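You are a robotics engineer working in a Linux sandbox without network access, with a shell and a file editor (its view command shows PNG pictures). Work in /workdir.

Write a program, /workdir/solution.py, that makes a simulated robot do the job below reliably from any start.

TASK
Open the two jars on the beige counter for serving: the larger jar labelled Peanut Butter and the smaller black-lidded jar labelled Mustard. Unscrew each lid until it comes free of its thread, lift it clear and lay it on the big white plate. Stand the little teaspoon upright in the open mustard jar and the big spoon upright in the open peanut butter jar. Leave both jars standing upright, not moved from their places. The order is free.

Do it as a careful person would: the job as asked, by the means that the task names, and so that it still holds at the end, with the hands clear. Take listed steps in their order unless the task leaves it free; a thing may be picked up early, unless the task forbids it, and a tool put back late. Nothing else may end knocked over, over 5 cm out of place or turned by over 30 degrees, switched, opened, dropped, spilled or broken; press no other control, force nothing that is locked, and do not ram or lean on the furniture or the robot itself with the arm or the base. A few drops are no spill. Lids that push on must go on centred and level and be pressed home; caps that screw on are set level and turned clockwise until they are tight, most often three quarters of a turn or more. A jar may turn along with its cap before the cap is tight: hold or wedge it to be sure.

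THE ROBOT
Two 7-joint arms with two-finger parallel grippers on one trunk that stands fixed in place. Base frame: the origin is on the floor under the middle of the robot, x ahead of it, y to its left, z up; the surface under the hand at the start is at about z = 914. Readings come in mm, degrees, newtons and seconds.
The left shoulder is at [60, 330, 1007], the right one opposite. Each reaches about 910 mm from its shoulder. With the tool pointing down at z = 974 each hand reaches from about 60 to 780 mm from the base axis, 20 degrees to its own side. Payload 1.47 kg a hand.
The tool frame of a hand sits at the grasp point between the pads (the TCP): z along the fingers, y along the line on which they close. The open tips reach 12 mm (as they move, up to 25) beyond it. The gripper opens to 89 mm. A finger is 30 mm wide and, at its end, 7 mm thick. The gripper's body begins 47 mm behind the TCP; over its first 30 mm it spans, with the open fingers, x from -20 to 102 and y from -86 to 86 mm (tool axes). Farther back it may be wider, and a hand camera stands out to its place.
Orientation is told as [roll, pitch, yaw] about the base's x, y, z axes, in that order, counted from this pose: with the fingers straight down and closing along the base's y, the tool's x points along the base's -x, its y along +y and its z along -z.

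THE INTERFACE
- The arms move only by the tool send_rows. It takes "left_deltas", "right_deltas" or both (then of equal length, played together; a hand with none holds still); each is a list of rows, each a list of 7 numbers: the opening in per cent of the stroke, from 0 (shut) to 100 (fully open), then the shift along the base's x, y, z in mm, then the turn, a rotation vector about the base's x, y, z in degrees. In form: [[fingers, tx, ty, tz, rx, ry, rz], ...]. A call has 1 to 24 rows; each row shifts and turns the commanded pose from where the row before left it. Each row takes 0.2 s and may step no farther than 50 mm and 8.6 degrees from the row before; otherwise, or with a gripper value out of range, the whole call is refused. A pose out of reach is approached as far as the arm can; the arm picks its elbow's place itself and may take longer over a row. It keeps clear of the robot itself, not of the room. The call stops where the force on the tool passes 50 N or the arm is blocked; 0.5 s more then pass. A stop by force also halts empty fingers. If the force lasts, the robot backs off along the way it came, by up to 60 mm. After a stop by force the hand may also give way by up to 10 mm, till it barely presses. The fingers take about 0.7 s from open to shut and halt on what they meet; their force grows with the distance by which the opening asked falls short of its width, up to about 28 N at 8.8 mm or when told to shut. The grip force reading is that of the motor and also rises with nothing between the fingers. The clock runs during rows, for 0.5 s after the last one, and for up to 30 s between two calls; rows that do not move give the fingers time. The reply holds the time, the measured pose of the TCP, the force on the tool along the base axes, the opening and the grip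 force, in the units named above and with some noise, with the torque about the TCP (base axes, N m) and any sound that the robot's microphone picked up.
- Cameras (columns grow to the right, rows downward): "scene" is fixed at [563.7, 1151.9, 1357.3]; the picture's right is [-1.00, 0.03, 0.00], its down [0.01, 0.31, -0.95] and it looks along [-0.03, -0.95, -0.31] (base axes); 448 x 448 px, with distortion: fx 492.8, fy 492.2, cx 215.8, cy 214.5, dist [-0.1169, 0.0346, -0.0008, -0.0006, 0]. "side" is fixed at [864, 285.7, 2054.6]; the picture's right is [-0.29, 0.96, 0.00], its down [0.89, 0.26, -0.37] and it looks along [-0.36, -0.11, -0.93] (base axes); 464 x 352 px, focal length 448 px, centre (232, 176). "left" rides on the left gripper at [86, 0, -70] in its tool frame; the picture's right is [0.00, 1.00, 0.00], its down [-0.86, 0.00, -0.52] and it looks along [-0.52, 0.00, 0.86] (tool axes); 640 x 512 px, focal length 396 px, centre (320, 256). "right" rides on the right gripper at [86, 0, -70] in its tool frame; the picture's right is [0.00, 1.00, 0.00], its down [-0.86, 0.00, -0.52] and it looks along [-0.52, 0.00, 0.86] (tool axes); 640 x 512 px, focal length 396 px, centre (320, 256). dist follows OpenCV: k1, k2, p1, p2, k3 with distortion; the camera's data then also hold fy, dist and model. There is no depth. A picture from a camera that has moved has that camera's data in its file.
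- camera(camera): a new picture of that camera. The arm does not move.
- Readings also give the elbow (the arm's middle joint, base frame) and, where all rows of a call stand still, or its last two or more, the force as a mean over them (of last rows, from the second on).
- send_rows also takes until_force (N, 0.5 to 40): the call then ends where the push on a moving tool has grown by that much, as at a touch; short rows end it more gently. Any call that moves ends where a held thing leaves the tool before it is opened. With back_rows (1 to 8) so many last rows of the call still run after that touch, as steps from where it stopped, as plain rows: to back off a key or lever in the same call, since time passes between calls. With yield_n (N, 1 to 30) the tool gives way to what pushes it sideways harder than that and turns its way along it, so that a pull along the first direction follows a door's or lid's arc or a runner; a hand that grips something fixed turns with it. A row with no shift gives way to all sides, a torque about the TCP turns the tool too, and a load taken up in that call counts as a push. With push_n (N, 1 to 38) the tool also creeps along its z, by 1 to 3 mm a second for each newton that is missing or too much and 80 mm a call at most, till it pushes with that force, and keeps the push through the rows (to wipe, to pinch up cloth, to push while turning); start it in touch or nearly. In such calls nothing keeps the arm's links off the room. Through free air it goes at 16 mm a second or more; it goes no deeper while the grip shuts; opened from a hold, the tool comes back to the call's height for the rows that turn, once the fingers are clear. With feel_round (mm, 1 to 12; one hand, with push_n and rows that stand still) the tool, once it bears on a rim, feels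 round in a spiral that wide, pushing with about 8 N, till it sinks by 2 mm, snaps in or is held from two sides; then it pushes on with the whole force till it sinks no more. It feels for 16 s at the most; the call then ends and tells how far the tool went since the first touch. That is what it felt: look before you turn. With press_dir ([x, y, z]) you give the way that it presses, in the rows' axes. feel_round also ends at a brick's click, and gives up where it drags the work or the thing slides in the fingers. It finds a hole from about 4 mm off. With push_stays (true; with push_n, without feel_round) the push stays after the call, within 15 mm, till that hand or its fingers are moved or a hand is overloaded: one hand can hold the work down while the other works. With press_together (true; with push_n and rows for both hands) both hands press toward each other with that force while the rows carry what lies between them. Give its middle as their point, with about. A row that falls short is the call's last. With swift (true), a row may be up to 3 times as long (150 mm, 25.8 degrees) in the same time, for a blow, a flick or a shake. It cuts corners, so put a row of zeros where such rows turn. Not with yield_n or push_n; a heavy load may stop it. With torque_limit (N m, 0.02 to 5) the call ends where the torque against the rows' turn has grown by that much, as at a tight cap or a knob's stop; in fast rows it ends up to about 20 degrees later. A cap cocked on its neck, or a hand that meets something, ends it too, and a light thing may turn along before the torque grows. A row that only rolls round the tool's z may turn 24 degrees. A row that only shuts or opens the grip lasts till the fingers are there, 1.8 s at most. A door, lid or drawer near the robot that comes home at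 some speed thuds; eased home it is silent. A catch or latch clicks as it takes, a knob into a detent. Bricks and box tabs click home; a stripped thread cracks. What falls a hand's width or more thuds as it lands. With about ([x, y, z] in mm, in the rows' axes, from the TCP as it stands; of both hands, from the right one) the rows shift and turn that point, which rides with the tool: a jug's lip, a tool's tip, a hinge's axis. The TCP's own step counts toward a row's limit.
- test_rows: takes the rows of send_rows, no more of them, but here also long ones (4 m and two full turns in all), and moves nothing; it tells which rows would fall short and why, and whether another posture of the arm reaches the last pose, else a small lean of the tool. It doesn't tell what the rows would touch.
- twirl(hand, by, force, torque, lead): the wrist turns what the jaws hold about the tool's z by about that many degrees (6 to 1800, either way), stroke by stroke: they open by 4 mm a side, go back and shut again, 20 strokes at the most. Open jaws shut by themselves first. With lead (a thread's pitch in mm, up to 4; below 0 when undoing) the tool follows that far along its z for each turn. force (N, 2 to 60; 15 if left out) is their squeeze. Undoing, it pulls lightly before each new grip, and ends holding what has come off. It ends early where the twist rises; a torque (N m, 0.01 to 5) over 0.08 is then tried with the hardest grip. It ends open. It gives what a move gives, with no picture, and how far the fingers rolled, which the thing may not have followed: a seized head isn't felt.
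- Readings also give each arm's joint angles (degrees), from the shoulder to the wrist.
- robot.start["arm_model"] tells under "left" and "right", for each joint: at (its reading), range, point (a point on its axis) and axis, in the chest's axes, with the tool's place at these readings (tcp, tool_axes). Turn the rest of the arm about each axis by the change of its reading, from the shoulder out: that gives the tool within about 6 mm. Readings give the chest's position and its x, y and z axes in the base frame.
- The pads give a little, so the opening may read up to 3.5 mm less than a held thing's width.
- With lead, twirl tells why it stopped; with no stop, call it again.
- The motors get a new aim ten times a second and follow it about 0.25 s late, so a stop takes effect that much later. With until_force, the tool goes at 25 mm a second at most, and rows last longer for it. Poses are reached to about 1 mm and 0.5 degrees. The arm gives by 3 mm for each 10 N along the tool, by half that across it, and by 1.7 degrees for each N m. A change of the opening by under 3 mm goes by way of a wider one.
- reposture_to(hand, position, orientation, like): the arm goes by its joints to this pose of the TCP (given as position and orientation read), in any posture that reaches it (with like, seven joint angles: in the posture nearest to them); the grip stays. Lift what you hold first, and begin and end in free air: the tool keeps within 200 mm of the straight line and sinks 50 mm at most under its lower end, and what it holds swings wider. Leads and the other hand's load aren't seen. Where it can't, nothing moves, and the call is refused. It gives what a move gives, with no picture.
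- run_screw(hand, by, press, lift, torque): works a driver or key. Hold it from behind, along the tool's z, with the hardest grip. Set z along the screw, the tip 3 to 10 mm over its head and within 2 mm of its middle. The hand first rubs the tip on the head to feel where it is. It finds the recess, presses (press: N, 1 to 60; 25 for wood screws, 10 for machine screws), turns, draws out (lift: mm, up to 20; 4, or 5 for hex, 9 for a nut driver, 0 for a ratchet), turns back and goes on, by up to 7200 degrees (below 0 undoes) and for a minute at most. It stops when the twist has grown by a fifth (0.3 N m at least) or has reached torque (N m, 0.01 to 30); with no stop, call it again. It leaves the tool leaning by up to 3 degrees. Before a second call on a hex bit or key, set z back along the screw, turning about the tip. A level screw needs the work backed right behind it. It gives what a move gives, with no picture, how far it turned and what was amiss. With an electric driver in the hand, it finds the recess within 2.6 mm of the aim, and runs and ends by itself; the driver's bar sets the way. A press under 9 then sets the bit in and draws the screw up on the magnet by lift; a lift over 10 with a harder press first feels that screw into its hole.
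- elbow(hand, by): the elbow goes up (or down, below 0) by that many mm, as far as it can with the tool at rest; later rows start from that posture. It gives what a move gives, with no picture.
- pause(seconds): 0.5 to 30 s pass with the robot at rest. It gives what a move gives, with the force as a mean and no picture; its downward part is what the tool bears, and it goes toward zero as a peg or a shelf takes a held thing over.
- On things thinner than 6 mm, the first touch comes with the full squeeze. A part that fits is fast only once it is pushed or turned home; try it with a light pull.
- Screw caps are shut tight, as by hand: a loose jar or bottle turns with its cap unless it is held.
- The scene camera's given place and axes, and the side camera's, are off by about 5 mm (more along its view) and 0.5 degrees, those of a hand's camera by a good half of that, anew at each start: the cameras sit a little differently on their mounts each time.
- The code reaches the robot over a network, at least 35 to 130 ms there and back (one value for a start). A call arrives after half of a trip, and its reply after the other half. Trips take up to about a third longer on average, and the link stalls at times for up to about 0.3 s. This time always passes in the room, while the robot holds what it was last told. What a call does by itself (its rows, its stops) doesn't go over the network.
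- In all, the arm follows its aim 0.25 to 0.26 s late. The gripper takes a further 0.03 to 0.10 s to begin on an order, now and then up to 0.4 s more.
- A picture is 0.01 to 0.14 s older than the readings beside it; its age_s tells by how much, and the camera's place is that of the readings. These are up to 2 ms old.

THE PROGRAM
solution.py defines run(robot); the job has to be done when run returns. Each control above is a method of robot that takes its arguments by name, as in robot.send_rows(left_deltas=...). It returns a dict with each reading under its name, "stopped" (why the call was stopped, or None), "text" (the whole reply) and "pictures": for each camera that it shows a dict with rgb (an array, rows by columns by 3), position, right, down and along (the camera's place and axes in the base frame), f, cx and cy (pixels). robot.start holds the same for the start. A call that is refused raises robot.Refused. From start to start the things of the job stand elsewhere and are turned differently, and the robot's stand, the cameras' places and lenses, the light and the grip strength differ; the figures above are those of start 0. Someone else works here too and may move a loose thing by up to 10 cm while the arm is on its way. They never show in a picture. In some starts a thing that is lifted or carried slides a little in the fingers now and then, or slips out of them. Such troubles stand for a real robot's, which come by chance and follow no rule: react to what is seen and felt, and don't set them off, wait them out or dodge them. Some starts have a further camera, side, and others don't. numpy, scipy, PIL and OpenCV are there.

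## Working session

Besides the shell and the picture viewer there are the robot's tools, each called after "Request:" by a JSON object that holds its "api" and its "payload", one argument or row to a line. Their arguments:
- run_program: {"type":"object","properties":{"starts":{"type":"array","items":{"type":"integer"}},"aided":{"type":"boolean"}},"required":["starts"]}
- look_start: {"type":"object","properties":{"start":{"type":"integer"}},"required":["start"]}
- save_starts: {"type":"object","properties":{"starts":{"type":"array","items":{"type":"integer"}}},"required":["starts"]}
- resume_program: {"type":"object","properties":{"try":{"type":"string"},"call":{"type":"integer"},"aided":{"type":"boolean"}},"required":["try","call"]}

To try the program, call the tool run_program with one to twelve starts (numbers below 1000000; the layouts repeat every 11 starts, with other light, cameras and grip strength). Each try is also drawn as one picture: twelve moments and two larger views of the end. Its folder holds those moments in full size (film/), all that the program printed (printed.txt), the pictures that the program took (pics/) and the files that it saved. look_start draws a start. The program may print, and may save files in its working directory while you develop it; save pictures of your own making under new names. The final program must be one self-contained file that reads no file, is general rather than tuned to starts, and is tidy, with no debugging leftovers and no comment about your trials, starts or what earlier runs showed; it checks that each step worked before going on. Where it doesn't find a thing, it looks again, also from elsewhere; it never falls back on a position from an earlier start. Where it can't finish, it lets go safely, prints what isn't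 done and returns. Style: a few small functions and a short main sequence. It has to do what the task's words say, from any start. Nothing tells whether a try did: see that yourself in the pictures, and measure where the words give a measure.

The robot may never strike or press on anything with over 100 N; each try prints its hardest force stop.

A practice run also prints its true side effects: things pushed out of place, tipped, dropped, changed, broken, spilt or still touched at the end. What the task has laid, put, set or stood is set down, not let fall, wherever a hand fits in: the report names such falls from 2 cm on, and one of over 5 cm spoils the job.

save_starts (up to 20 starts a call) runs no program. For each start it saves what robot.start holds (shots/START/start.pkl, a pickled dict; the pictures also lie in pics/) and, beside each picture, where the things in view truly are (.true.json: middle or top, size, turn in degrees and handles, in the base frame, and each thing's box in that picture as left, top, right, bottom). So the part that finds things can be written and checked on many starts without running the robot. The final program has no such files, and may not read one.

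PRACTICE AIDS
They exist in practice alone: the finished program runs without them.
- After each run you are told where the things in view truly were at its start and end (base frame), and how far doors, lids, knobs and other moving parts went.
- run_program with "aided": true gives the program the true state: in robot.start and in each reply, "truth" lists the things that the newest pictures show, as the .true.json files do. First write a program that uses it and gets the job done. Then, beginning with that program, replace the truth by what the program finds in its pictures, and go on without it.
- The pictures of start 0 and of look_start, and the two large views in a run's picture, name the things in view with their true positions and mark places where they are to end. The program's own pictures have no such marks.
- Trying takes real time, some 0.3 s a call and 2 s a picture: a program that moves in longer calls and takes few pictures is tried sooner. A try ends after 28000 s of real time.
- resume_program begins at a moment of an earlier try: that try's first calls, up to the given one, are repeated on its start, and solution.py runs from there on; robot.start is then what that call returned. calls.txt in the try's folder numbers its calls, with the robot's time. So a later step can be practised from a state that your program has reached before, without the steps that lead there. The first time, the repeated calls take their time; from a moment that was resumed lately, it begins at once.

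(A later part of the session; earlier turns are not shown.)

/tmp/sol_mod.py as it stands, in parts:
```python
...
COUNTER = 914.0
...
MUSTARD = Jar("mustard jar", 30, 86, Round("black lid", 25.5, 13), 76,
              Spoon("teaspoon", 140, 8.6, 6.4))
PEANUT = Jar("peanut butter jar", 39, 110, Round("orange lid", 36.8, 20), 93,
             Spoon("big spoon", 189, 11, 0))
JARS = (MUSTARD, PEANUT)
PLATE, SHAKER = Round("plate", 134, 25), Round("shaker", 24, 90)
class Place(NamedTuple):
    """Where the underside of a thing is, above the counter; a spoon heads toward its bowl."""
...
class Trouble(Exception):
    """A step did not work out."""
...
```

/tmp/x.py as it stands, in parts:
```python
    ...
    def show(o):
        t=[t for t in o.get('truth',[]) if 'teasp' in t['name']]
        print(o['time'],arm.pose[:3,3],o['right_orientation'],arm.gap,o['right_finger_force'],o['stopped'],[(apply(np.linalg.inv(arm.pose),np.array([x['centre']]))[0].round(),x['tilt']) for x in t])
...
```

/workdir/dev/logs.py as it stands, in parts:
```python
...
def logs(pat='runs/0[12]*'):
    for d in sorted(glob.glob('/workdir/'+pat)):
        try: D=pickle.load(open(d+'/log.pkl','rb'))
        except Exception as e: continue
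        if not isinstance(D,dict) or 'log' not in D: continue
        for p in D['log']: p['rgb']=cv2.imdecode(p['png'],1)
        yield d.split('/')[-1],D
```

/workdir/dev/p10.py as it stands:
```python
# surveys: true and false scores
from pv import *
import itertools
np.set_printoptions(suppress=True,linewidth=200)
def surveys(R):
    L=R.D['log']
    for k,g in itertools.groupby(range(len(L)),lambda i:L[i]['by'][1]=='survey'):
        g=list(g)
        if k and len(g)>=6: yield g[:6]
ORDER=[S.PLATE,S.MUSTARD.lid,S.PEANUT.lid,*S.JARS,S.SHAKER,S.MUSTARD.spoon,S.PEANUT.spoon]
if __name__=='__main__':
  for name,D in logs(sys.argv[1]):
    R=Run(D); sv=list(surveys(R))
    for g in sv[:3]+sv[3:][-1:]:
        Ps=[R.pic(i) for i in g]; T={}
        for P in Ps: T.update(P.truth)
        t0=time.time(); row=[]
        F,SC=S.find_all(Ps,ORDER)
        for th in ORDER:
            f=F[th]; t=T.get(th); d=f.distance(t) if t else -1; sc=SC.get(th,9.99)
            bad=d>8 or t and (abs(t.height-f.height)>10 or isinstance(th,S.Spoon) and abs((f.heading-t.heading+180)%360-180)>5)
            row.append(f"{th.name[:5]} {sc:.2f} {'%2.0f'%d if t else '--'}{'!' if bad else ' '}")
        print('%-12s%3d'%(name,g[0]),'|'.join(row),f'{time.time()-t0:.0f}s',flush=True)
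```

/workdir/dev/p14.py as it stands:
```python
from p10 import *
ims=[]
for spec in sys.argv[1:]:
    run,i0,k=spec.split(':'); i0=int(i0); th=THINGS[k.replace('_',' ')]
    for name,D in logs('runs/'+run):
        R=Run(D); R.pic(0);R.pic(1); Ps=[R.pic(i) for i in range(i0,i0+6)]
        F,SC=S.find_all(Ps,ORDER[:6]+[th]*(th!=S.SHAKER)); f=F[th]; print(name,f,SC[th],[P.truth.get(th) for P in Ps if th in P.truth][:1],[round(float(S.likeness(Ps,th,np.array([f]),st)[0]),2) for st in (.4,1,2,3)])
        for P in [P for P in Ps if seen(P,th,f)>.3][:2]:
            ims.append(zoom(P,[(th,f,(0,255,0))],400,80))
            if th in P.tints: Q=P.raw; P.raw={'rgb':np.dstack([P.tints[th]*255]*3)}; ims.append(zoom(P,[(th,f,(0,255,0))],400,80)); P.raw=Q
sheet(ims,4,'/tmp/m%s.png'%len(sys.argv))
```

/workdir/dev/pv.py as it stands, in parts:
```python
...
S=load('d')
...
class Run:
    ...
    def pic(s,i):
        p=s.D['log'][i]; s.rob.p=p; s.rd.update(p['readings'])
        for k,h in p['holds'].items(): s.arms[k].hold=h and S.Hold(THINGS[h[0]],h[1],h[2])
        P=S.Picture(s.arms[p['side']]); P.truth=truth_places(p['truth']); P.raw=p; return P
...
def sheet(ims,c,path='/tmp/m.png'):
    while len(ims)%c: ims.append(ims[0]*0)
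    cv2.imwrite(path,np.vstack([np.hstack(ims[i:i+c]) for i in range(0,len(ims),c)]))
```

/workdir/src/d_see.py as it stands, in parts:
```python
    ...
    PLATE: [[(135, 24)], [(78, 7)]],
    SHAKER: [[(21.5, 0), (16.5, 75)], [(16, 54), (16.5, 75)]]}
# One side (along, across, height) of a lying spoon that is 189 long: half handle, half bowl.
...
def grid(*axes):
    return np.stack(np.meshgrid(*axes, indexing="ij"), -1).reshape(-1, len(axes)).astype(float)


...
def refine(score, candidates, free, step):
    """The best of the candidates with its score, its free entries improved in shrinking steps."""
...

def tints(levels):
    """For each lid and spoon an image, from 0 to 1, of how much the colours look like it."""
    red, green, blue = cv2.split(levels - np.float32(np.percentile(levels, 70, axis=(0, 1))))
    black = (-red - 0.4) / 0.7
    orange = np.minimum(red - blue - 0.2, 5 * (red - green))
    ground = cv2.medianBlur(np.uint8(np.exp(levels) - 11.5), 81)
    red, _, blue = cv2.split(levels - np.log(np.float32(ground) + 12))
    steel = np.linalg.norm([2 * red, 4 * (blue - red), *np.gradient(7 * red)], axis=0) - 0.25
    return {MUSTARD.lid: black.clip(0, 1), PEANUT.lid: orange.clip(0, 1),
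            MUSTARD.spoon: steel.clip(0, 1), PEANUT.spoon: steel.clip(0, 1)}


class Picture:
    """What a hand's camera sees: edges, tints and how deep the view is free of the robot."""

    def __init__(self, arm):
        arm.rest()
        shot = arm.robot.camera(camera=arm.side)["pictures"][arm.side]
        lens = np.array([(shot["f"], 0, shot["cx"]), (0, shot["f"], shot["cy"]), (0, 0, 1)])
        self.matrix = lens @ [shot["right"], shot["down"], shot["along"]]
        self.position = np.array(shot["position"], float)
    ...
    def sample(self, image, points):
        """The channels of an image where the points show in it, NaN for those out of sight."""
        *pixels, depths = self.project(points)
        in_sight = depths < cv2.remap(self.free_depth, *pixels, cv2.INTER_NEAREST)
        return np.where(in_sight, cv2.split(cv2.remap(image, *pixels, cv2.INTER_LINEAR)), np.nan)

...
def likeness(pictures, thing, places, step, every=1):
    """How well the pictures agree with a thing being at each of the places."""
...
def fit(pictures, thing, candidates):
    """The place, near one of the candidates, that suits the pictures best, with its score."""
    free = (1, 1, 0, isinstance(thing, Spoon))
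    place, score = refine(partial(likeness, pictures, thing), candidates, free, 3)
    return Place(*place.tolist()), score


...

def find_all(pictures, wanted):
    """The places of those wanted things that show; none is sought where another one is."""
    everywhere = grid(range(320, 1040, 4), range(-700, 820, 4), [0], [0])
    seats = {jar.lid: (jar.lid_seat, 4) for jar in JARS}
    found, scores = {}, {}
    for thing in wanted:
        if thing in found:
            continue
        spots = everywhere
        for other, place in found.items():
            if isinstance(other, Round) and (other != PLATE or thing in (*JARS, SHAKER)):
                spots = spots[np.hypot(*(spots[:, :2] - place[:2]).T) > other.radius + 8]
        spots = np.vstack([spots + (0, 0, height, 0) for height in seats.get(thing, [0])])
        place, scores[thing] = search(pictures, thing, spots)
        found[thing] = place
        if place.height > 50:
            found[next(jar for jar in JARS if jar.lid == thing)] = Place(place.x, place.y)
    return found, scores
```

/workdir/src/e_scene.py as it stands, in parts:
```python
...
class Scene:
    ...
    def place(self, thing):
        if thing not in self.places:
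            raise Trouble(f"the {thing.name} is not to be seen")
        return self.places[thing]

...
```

View /tmp/m.png

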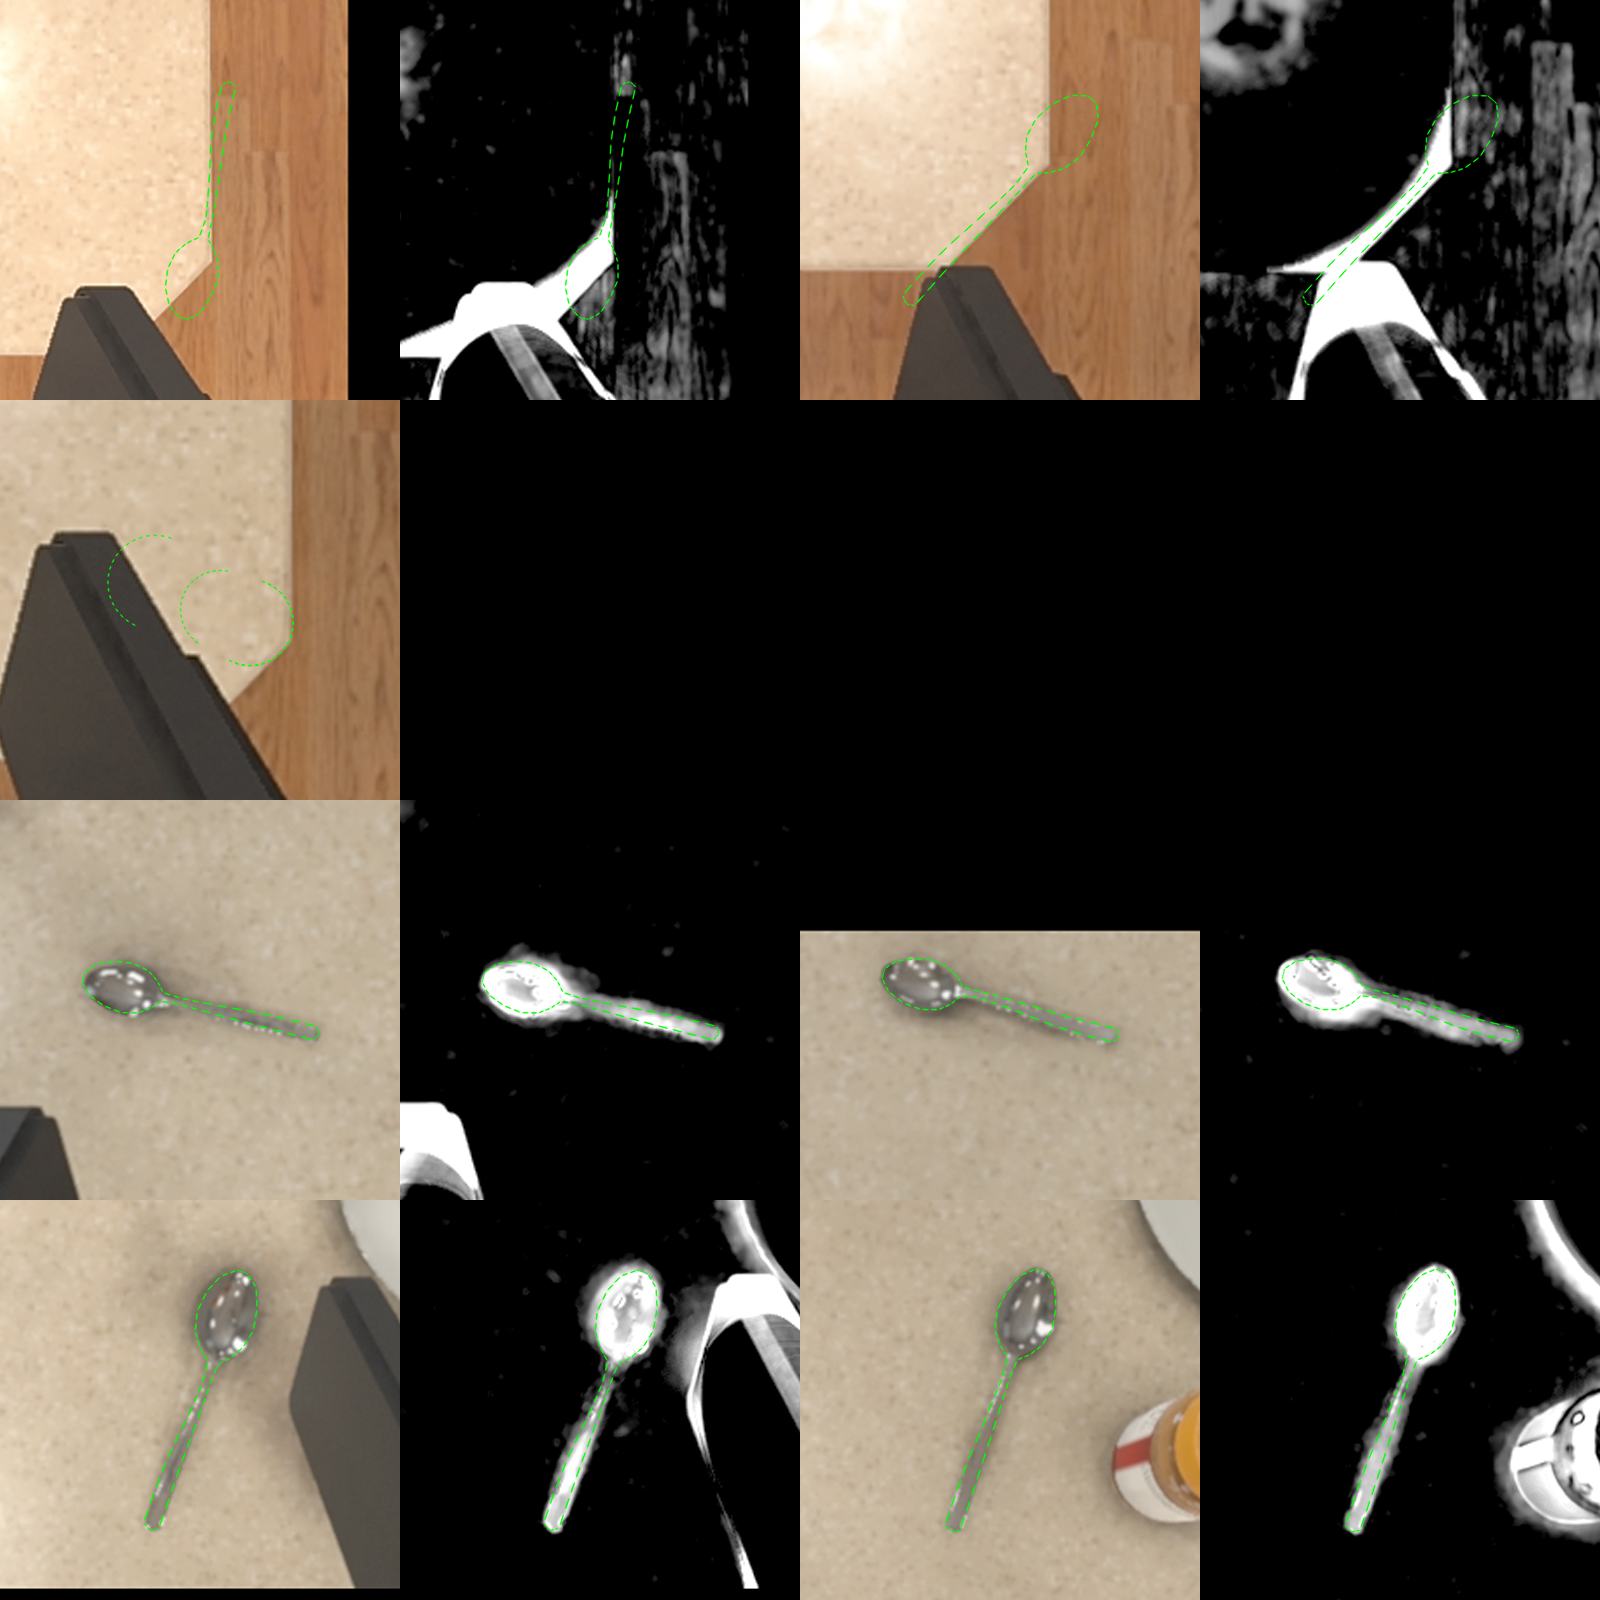

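```bash
cd /workdir; python - <<'E'
p='src/d_see.py'; s=open(p).read()
a=s.index("def tints"); b=s.index("class Picture")
s=s[:a]+'''def tints(levels):
    """For the counter, lids and spoons: images, from 0 to 1, of how much the colours suit each."""
    red, green, blue = cv2.split(levels - np.float32(np.percentile(levels, 70, axis=(0, 1))))
    images = {"counter": np.minimum(4 * red + 3, 2 - 8 * np.abs(red - blue)),
              MUSTARD.lid: (-red - 0.4) / 0.7,
              PEANUT.lid: np.minimum(red - blue - 0.2, 5 * (red - green))}
    ground = cv2.medianBlur(np.uint8(np.exp(levels) - 11.5), 81)
    red, _, blue = cv2.split(levels - np.log(np.float32(ground) + 12))
    steel = np.linalg.norm([1.4 * red, 5 * (blue - red), *np.gradient(7 * red)], axis=0) - 0.3
    images |= {jar.spoon: steel for jar in JARS}
    return {thing: image.clip(0, 1) for thing, image in images.items()}


'''+s[b:]
s=s.replace('''def find_all(''','''def counter_spots(pictures):
    """A grid of places on as much of the counter as the pictures show."""
    xs, ys = range(250, 1050, 4), range(-850, 850, 4)
    spots = grid(xs, ys, [0], [0])
    points = spots[:, :3].reshape(len(xs), len(ys), 3) + (0, 0, COUNTER)
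    bare = np.any([each.sample(each.tints["counter"], points)[0] > 0.5 for each in pictures], 0)
    bare = cv2.erode(np.uint8(bare), np.ones((9, 9)), borderValue=0)
    patches = cv2.findContours(bare, cv2.RETR_EXTERNAL, cv2.CHAIN_APPROX_SIMPLE)[0]
    if not patches:
        raise Trouble("the counter is not to be seen")
    hull = cv2.convexHull(max(patches, key=cv2.contourArea))
    return spots[cv2.fillConvexPoly(0 * bare, hull, 1).ravel() > 0]


def find_all(''').replace("everywhere = grid(range(320, 1040, 4), range(-700, 820, 4), [0], [0])","everywhere = counter_spots(pictures)")
s=s.replace("""    place, score = refine(partial(likeness, pictures, thing), candidates, free, 3)
    return Place(*place.tolist()), score""","""    place, _ = refine(partial(likeness, pictures, thing), candidates, free, 3)
    return Place(*place.tolist()), likeness(pictures, thing, place[None], 2)[0]""")
open(p,'w').write(s)
E
cd dev; cat > p15.py <<'E'
from p10 import *
ims=[]
for name,D in logs('runs/024*'):
    R=Run(D); Ps=[R.pic(i) for i in range(6)]
    sp=S.counter_spots(Ps); xs, ys = range(250, 1050, 4), range(-850, 850, 4); pts=S.grid(xs,ys,[914]).reshape(len(xs),-1,3)
    im=np.nan_to_num(np.nanmean([P.sample(np.float32(P.raw['rgb']),pts) for P in Ps],0)).transpose(1,2,0)[...,::-1].copy()
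    m=np.zeros(im.shape[:2],bool); m[((sp[:,0]-250)/4).astype(int),((sp[:,1]+850)/4).astype(int)]=1; im[~m]=im[~m]*.6+(80,0,0)
    ims.append(im[::-1,::-1].astype(np.uint8))
sheet(ims,3)
E
python p15.py 2>/dev/null
```

```text
(no output)
```

View /tmp/m.png

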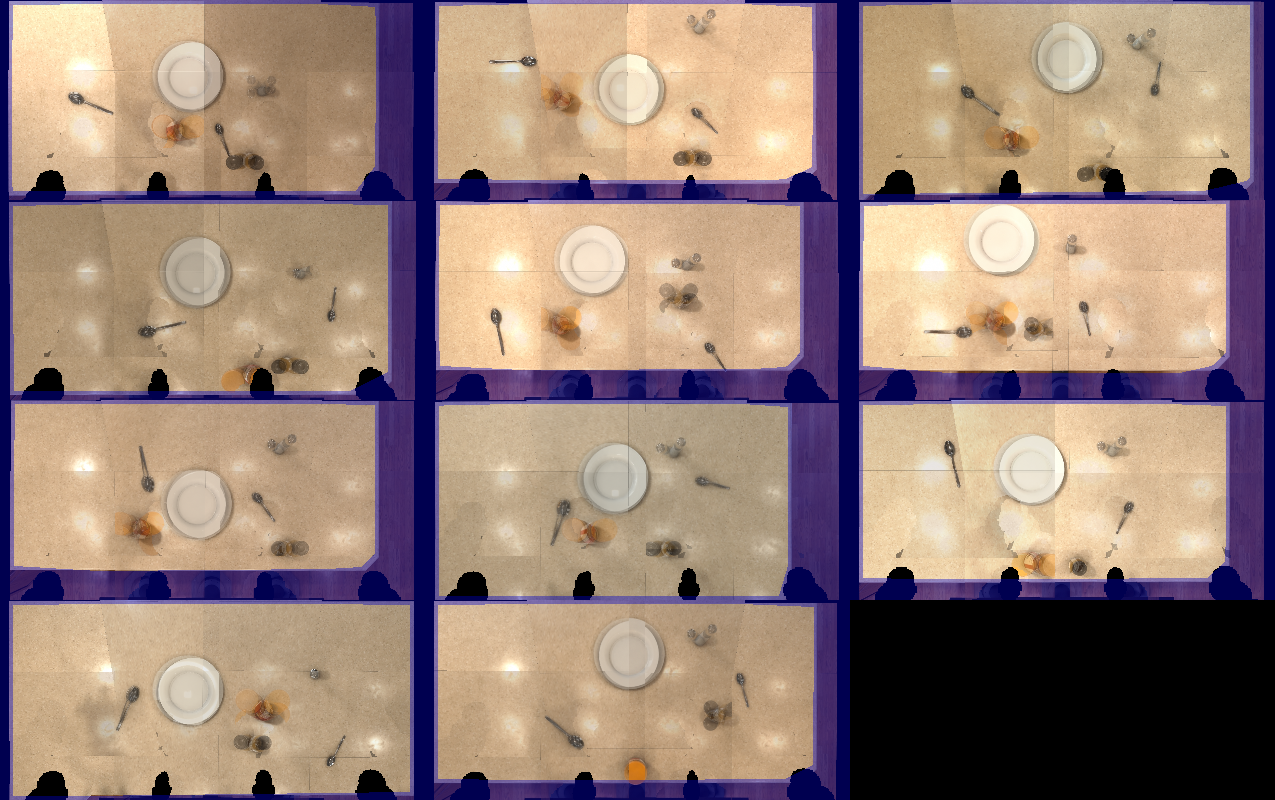

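```bash
cd /workdir/dev; export OMP_NUM_THREADS=1 OPENBLAS_NUM_THREADS=1; (python p10.py 'runs/024_start[0-6]*' > /tmp/a.txt &  (python p10.py 'runs/024_start[7-9]';python p10.py 'runs/038*') > /tmp/b.txt; wait); cat /tmp/a.txt /tmp/b.txt
```

```text
024_start0    0 plate 0.33  1 |black 0.60  1 |orang 0.43  1 |musta 9.99  1 |peanu 9.99  1 |shake 0.26  0 |teasp 0.51  1 |big s 0.57  2  16s
024_start0   20 plate 0.33  1 |black 0.71  1 |orang 0.59  1 |musta 0.35  2 |peanu 0.26  2 |shake 0.27  0 |teasp 0.19 -- |big s 0.12 --  24s
024_start1    0 plate 0.28  4 |black 0.64  3 |orang 0.52  2 |musta 9.99  3 |peanu 9.99  2 |shake 0.21  4 |teasp 0.52  4 |big s 0.63  1  20s
024_start1   23 plate 0.31  4 |black 0.73  4 |orang 0.49  4 |musta 0.29  3 |peanu 0.25  2 |shake 0.22  4 |teasp 0.24 -- |big s 0.16 --  24s
024_start10   0 plate 0.29  2 |black 0.61  2 |orang 0.51  1 |musta 9.99  2 |peanu 9.99  1 |shake 0.28  2 |teasp 0.59  2 |big s 0.51  2  19s
024_start10  16 plate 0.29  2 |black 0.58  2 |orang 0.64  1 |musta 0.25  1 |peanu 0.32  2 |shake 0.22  1 |teasp 0.51  1 |big s 0.52  2  23s
024_start10  31 plate 0.31  1 |black 0.67  2 |orang 0.62  2 |musta 0.35  2 |peanu 0.29  2 |shake 0.28  2 |teasp 0.26 -- |big s 0.19 --  22s
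024_start2    0 plate 0.31  1 |black 0.66  1 |orang 0.55  1 |musta 9.99  1 |peanu 9.99  1 |shake 0.25 503!|teasp 0.55  1 |big s 0.49  0  15s
024_start2   20 plate 0.31  1 |black 0.66  2 |orang 0.54  2 |musta 0.32  2 |peanu 0.29  2 |shake 0.25 503!|teasp 0.26 -- |big s 0.19 --  20s
024_start3    0 plate 0.31  2 |black 0.60  1 |orang 0.54  2 |musta 9.99  1 |peanu 9.99  2 |shake 0.28  2 |teasp 0.53  1 |big s 0.50  3  12s
024_start3   20 plate 0.31  2 |black 0.69  2 |orang 0.51  2 |musta 0.32  2 |peanu 0.30  3 |shake 0.29  2 |teasp 0.13 -- |big s 0.16 --  18s
024_start4    0 plate 0.30  1 |black 0.63  1 |orang 0.53  1 |musta 9.99  1 |peanu 9.99  1 |shake 0.29  1 |teasp 0.52  0 |big s 0.50  1  14s
024_start4   20 plate 0.31  0 |black 0.73 -- |orang 0.59  1 |musta 0.35  1 |peanu 0.28  1 |shake 0.28  1 |teasp 0.21 -- |big s 0.19 --  15s
024_start5    0 plate 0.32  1 |black 0.65  3 |orang 0.53  2 |musta 9.99  3 |peanu 9.99  2 |shake 0.25  1 |teasp 0.50  2 |big s 0.45  1  13s
024_start5   16 plate 0.32  1 |black 0.73  1 |orang 0.60  1 |musta 0.22  3 |peanu 0.27  2 |shake 0.26  2 |teasp 0.47  2 |big s 0.50  1  18s
024_start5   30 plate 0.31  2 |black 0.74  2 |orang 0.59  1 |musta 0.35  4 |peanu 0.27  2 |shake 0.26  1 |teasp 0.35 -- |big s 0.61  1  17s
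024_start5   55 plate 0.31  2 |black 0.73  2 |orang 0.59  1 |musta 0.37  3 |peanu 0.25  3 |shake 0.27  2 |teasp 0.13 -- |big s 0.15 --  23s
024_start6    0 plate 0.28  2 |black 0.63  1 |orang 0.48  1 |musta 9.99  1 |peanu 9.99  1 |shake 0.24  3 |teasp 0.45  4 |big s 0.38  0  24s
024_start6   20 plate 0.29  2 |black 0.62  2 |orang 0.48  2 |musta 0.30  3 |peanu 0.22  1 |shake 0.25  3 |teasp 0.17 -- |big s 0.11 --  25s
024_start7    0 plate 0.29  2 |black 0.72  1 |orang 0.46  2 |musta 9.99  1 |peanu 9.99  2 |shake 0.31  3 |teasp 0.51  3 |big s 0.62  2  14s
024_start7   16 plate 0.30  3 |black 0.63  4 |orang 0.40  1 |musta 0.33  1 |peanu 0.25  2 |shake 0.29  3 |teasp 0.51  3 |big s 0.61  2  23s
024_start7   31 plate 0.31  3 |black 0.65  4 |orang 0.40  1 |musta 0.33  3 |peanu 0.25  2 |shake 0.31  3 |teasp 0.25 -- |big s 0.23 --  24s
024_start8    0 plate 0.27  1 |black 0.60  0 |orang 0.56  2 |musta 9.99  0 |peanu 9.99  2 |shake 0.14 346!|teasp 0.27  2!|big s 0.44  0  21s
024_start8   16 plate 0.27  1 |black 0.64  1 |orang 0.43  2 |musta 0.21  2 |peanu 0.25  1 |shake 0.15  1 |teasp 0.56  1 |big s 0.46  0  26s
024_start8   27 plate 0.26  1 |black 0.64  1 |orang 0.43  2 |musta 0.31  2 |peanu 0.25  1 |shake 0.16  0 |teasp 0.27 -- |big s 0.41  0  23s
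024_start8   36 plate 0.27  1 |black 0.60  1 |orang 0.41  0 |musta 0.32  2 |peanu 0.26  1 |shake 0.14  1 |teasp 0.25 -- |big s 0.17 --  25s
024_start9    0 plate 0.31  0 |black 0.64  1 |orang 0.65  1 |musta 9.99  1 |peanu 9.99  1 |shake 0.25  1 |teasp 0.57  1 |big s 0.49  2  13s
024_start9   16 plate 0.32  1 |black 0.78  0 |orang 0.62  2 |musta 0.27  0 |peanu 0.31  2 |shake 0.25  1 |teasp 0.56  1 |big s 0.53  2  17s
024_start9   24 plate 0.32  1 |black 0.80  0 |orang 0.61  2 |musta 0.28  1 |peanu 0.31  0 |shake 0.25  0 |teasp 0.55  1 |big s 0.52  2  17s
024_start9   36 plate 0.32  1 |black 0.79  0 |orang 0.62  2 |musta 0.32  1 |peanu 0.30  0 |shake 0.24  0 |teasp 0.25 -- |big s 0.19 --  22s
038_start0    0 plate 0.32  2 |black 0.60  1 |orang 0.43  2 |musta 9.99  1 |peanu 9.99  2 |shake 0.28  0 |teasp 0.51  1 |big s 0.56  3  14s
038_start0   20 plate 0.35  2 |black 0.71  2 |orang 0.55  2 |musta 0.35  2 |peanu 0.25  1 |shake 0.25  1 |teasp 0.19 -- |big s 0.13 --  16s
038_start1    0 plate 0.28  3 |black 0.64  3 |orang 0.52  1 |musta 9.99  3 |peanu 9.99  1 |shake 0.22  4 |teasp 0.52  4 |big s 0.63  1  14s
038_start1   19 plate 0.31  4 |black 0.73  3 |orang 0.51  3 |musta 0.29  4 |peanu 0.26  2 |shake 0.23  4 |teasp 0.28 -- |big s 0.47  1  17s
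038_start1   27 plate 0.31  4 |black 0.73  3 |orang 0.51  3 |musta 0.32  4 |peanu 0.26  1 |shake 0.22  4 |teasp 0.29 -- |big s 0.47  1  19s
038_start1   63 plate 0.31  4 |black 0.74  3 |orang 0.50  3 |musta 0.30  4 |peanu 0.25  2 |shake 0.23  4 |teasp 0.24 -- |big s 0.17 --  27s
038_start5    0 plate 0.31  2 |black 0.64  3 |orang 0.54  1 |musta 9.99  3 |peanu 9.99  1 |shake 0.25  2 |teasp 0.51  2 |big s 0.50  1  21s
038_start5   16 plate 0.31  2 |black 0.72  2 |orang 0.57  1 |musta 0.23  2 |peanu 0.28  2 |shake 0.27  0 |teasp 0.42  1 |big s 0.54  1  22s
038_start5   24 plate 0.31  2 |black 0.71  1 |orang 0.57  1 |musta 0.21  2 |peanu 0.27  2 |shake 0.25  2 |teasp 0.52  2 |big s 0.50  1  24s
038_start5   74 plate 0.29  1 |black 0.71  1 |orang 0.57  0 |musta 0.21  2 |peanu 0.26  1 |shake 0.24  0 |teasp 0.13 -- |big s 0.11 --  23s
038_start9    0 plate 0.31  0 |black 0.65  1 |orang 0.66  1 |musta 9.99  1 |peanu 9.99  1 |shake 0.27  1 |teasp 0.57  1 |big s 0.50  2  23s
038_start9   20 plate 0.32  2 |black 0.79  1 |orang 0.63  2 |musta 0.30  1 |peanu 0.30  1 |shake 0.25  1 |teasp 0.24 -- |big s 0.21 --  26s
```

```bash
cd /workdir; python - <<'E'
p='src/d_see.py'; s=open(p).read()
s=s.replace("images |= {jar.spoon: steel for jar in JARS}","images |= dict.fromkeys([MUSTARD.spoon, PEANUT.spoon, SHAKER], steel)")
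s=s.replace("[[(21.5, 0), (16.5, 75)], [(16, 54), (16.5, 75)]]","[[(21.5, 0), (16.5, 75)]]")
open(p,'w').write(s)
E
cd dev; export OMP_NUM_THREADS=1 OPENBLAS_NUM_THREADS=1; python p14.py 024_start8:0:teaspoon 024_start8:0:shaker 024_start2:0:shaker 024_start7:31:big_spoon & python p14.py 024_start2:20:teaspoon 024_start10:31:teaspoon 024_start8:36:teaspoon; wait; python -c "
import cv2,numpy as np
cv2.imwrite('/tmp/m.png',np.vstack([cv2.imread('/tmp/m5.png'),cv2.imread('/tmp/m4.png')])[:2400])"
```

```text
024_start2 Place(x=272.3292069291691, y=548.9923625728928, height=0.0, heading=75.75) 0.26342949240587143 [] [0.24, 0.26, 0.26, 0.25]
024_start10 Place(x=271.08531153868216, y=544.0945327737868, height=0.0, heading=74.5) 0.264636660287471 [] [0.26, 0.27, 0.26, 0.26]
024_start8 Place(x=269.14641837554325, y=-310.70769514056974, height=0.0, heading=83.375) 0.25279160225223013 [] [0.24, 0.26, 0.25, 0.19]
024_start8 Place(x=444.8255778206332, y=-497.60456566421624, height=0.0, heading=150.625) 0.5537971723159544 [Place(x=446.0, y=-499.0, height=0, heading=150.0)] [0.54, 0.55, 0.55, 0.55]
024_start8 Place(x=749.875, y=-412.625, height=0.0, heading=0.0) 0.3793386805802584 [Place(x=750.0, y=-411.0, height=0.0, heading=0.0)] [0.34, 0.36, 0.38, 0.39]
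024_start2 Place(x=751.125, y=-352.625, height=0.0, heading=0.0) 0.3840766088105738 [Place(x=750.0, y=-353.0, height=0.0, heading=0.0)] [0.36, 0.37, 0.38, 0.39]
024_start7 Place(x=326.66470681413784, y=-109.27987940820123, height=0.0, heading=87.0) 0.2336914815784585 [] [0.21, 0.22, 0.23, 0.25]
```

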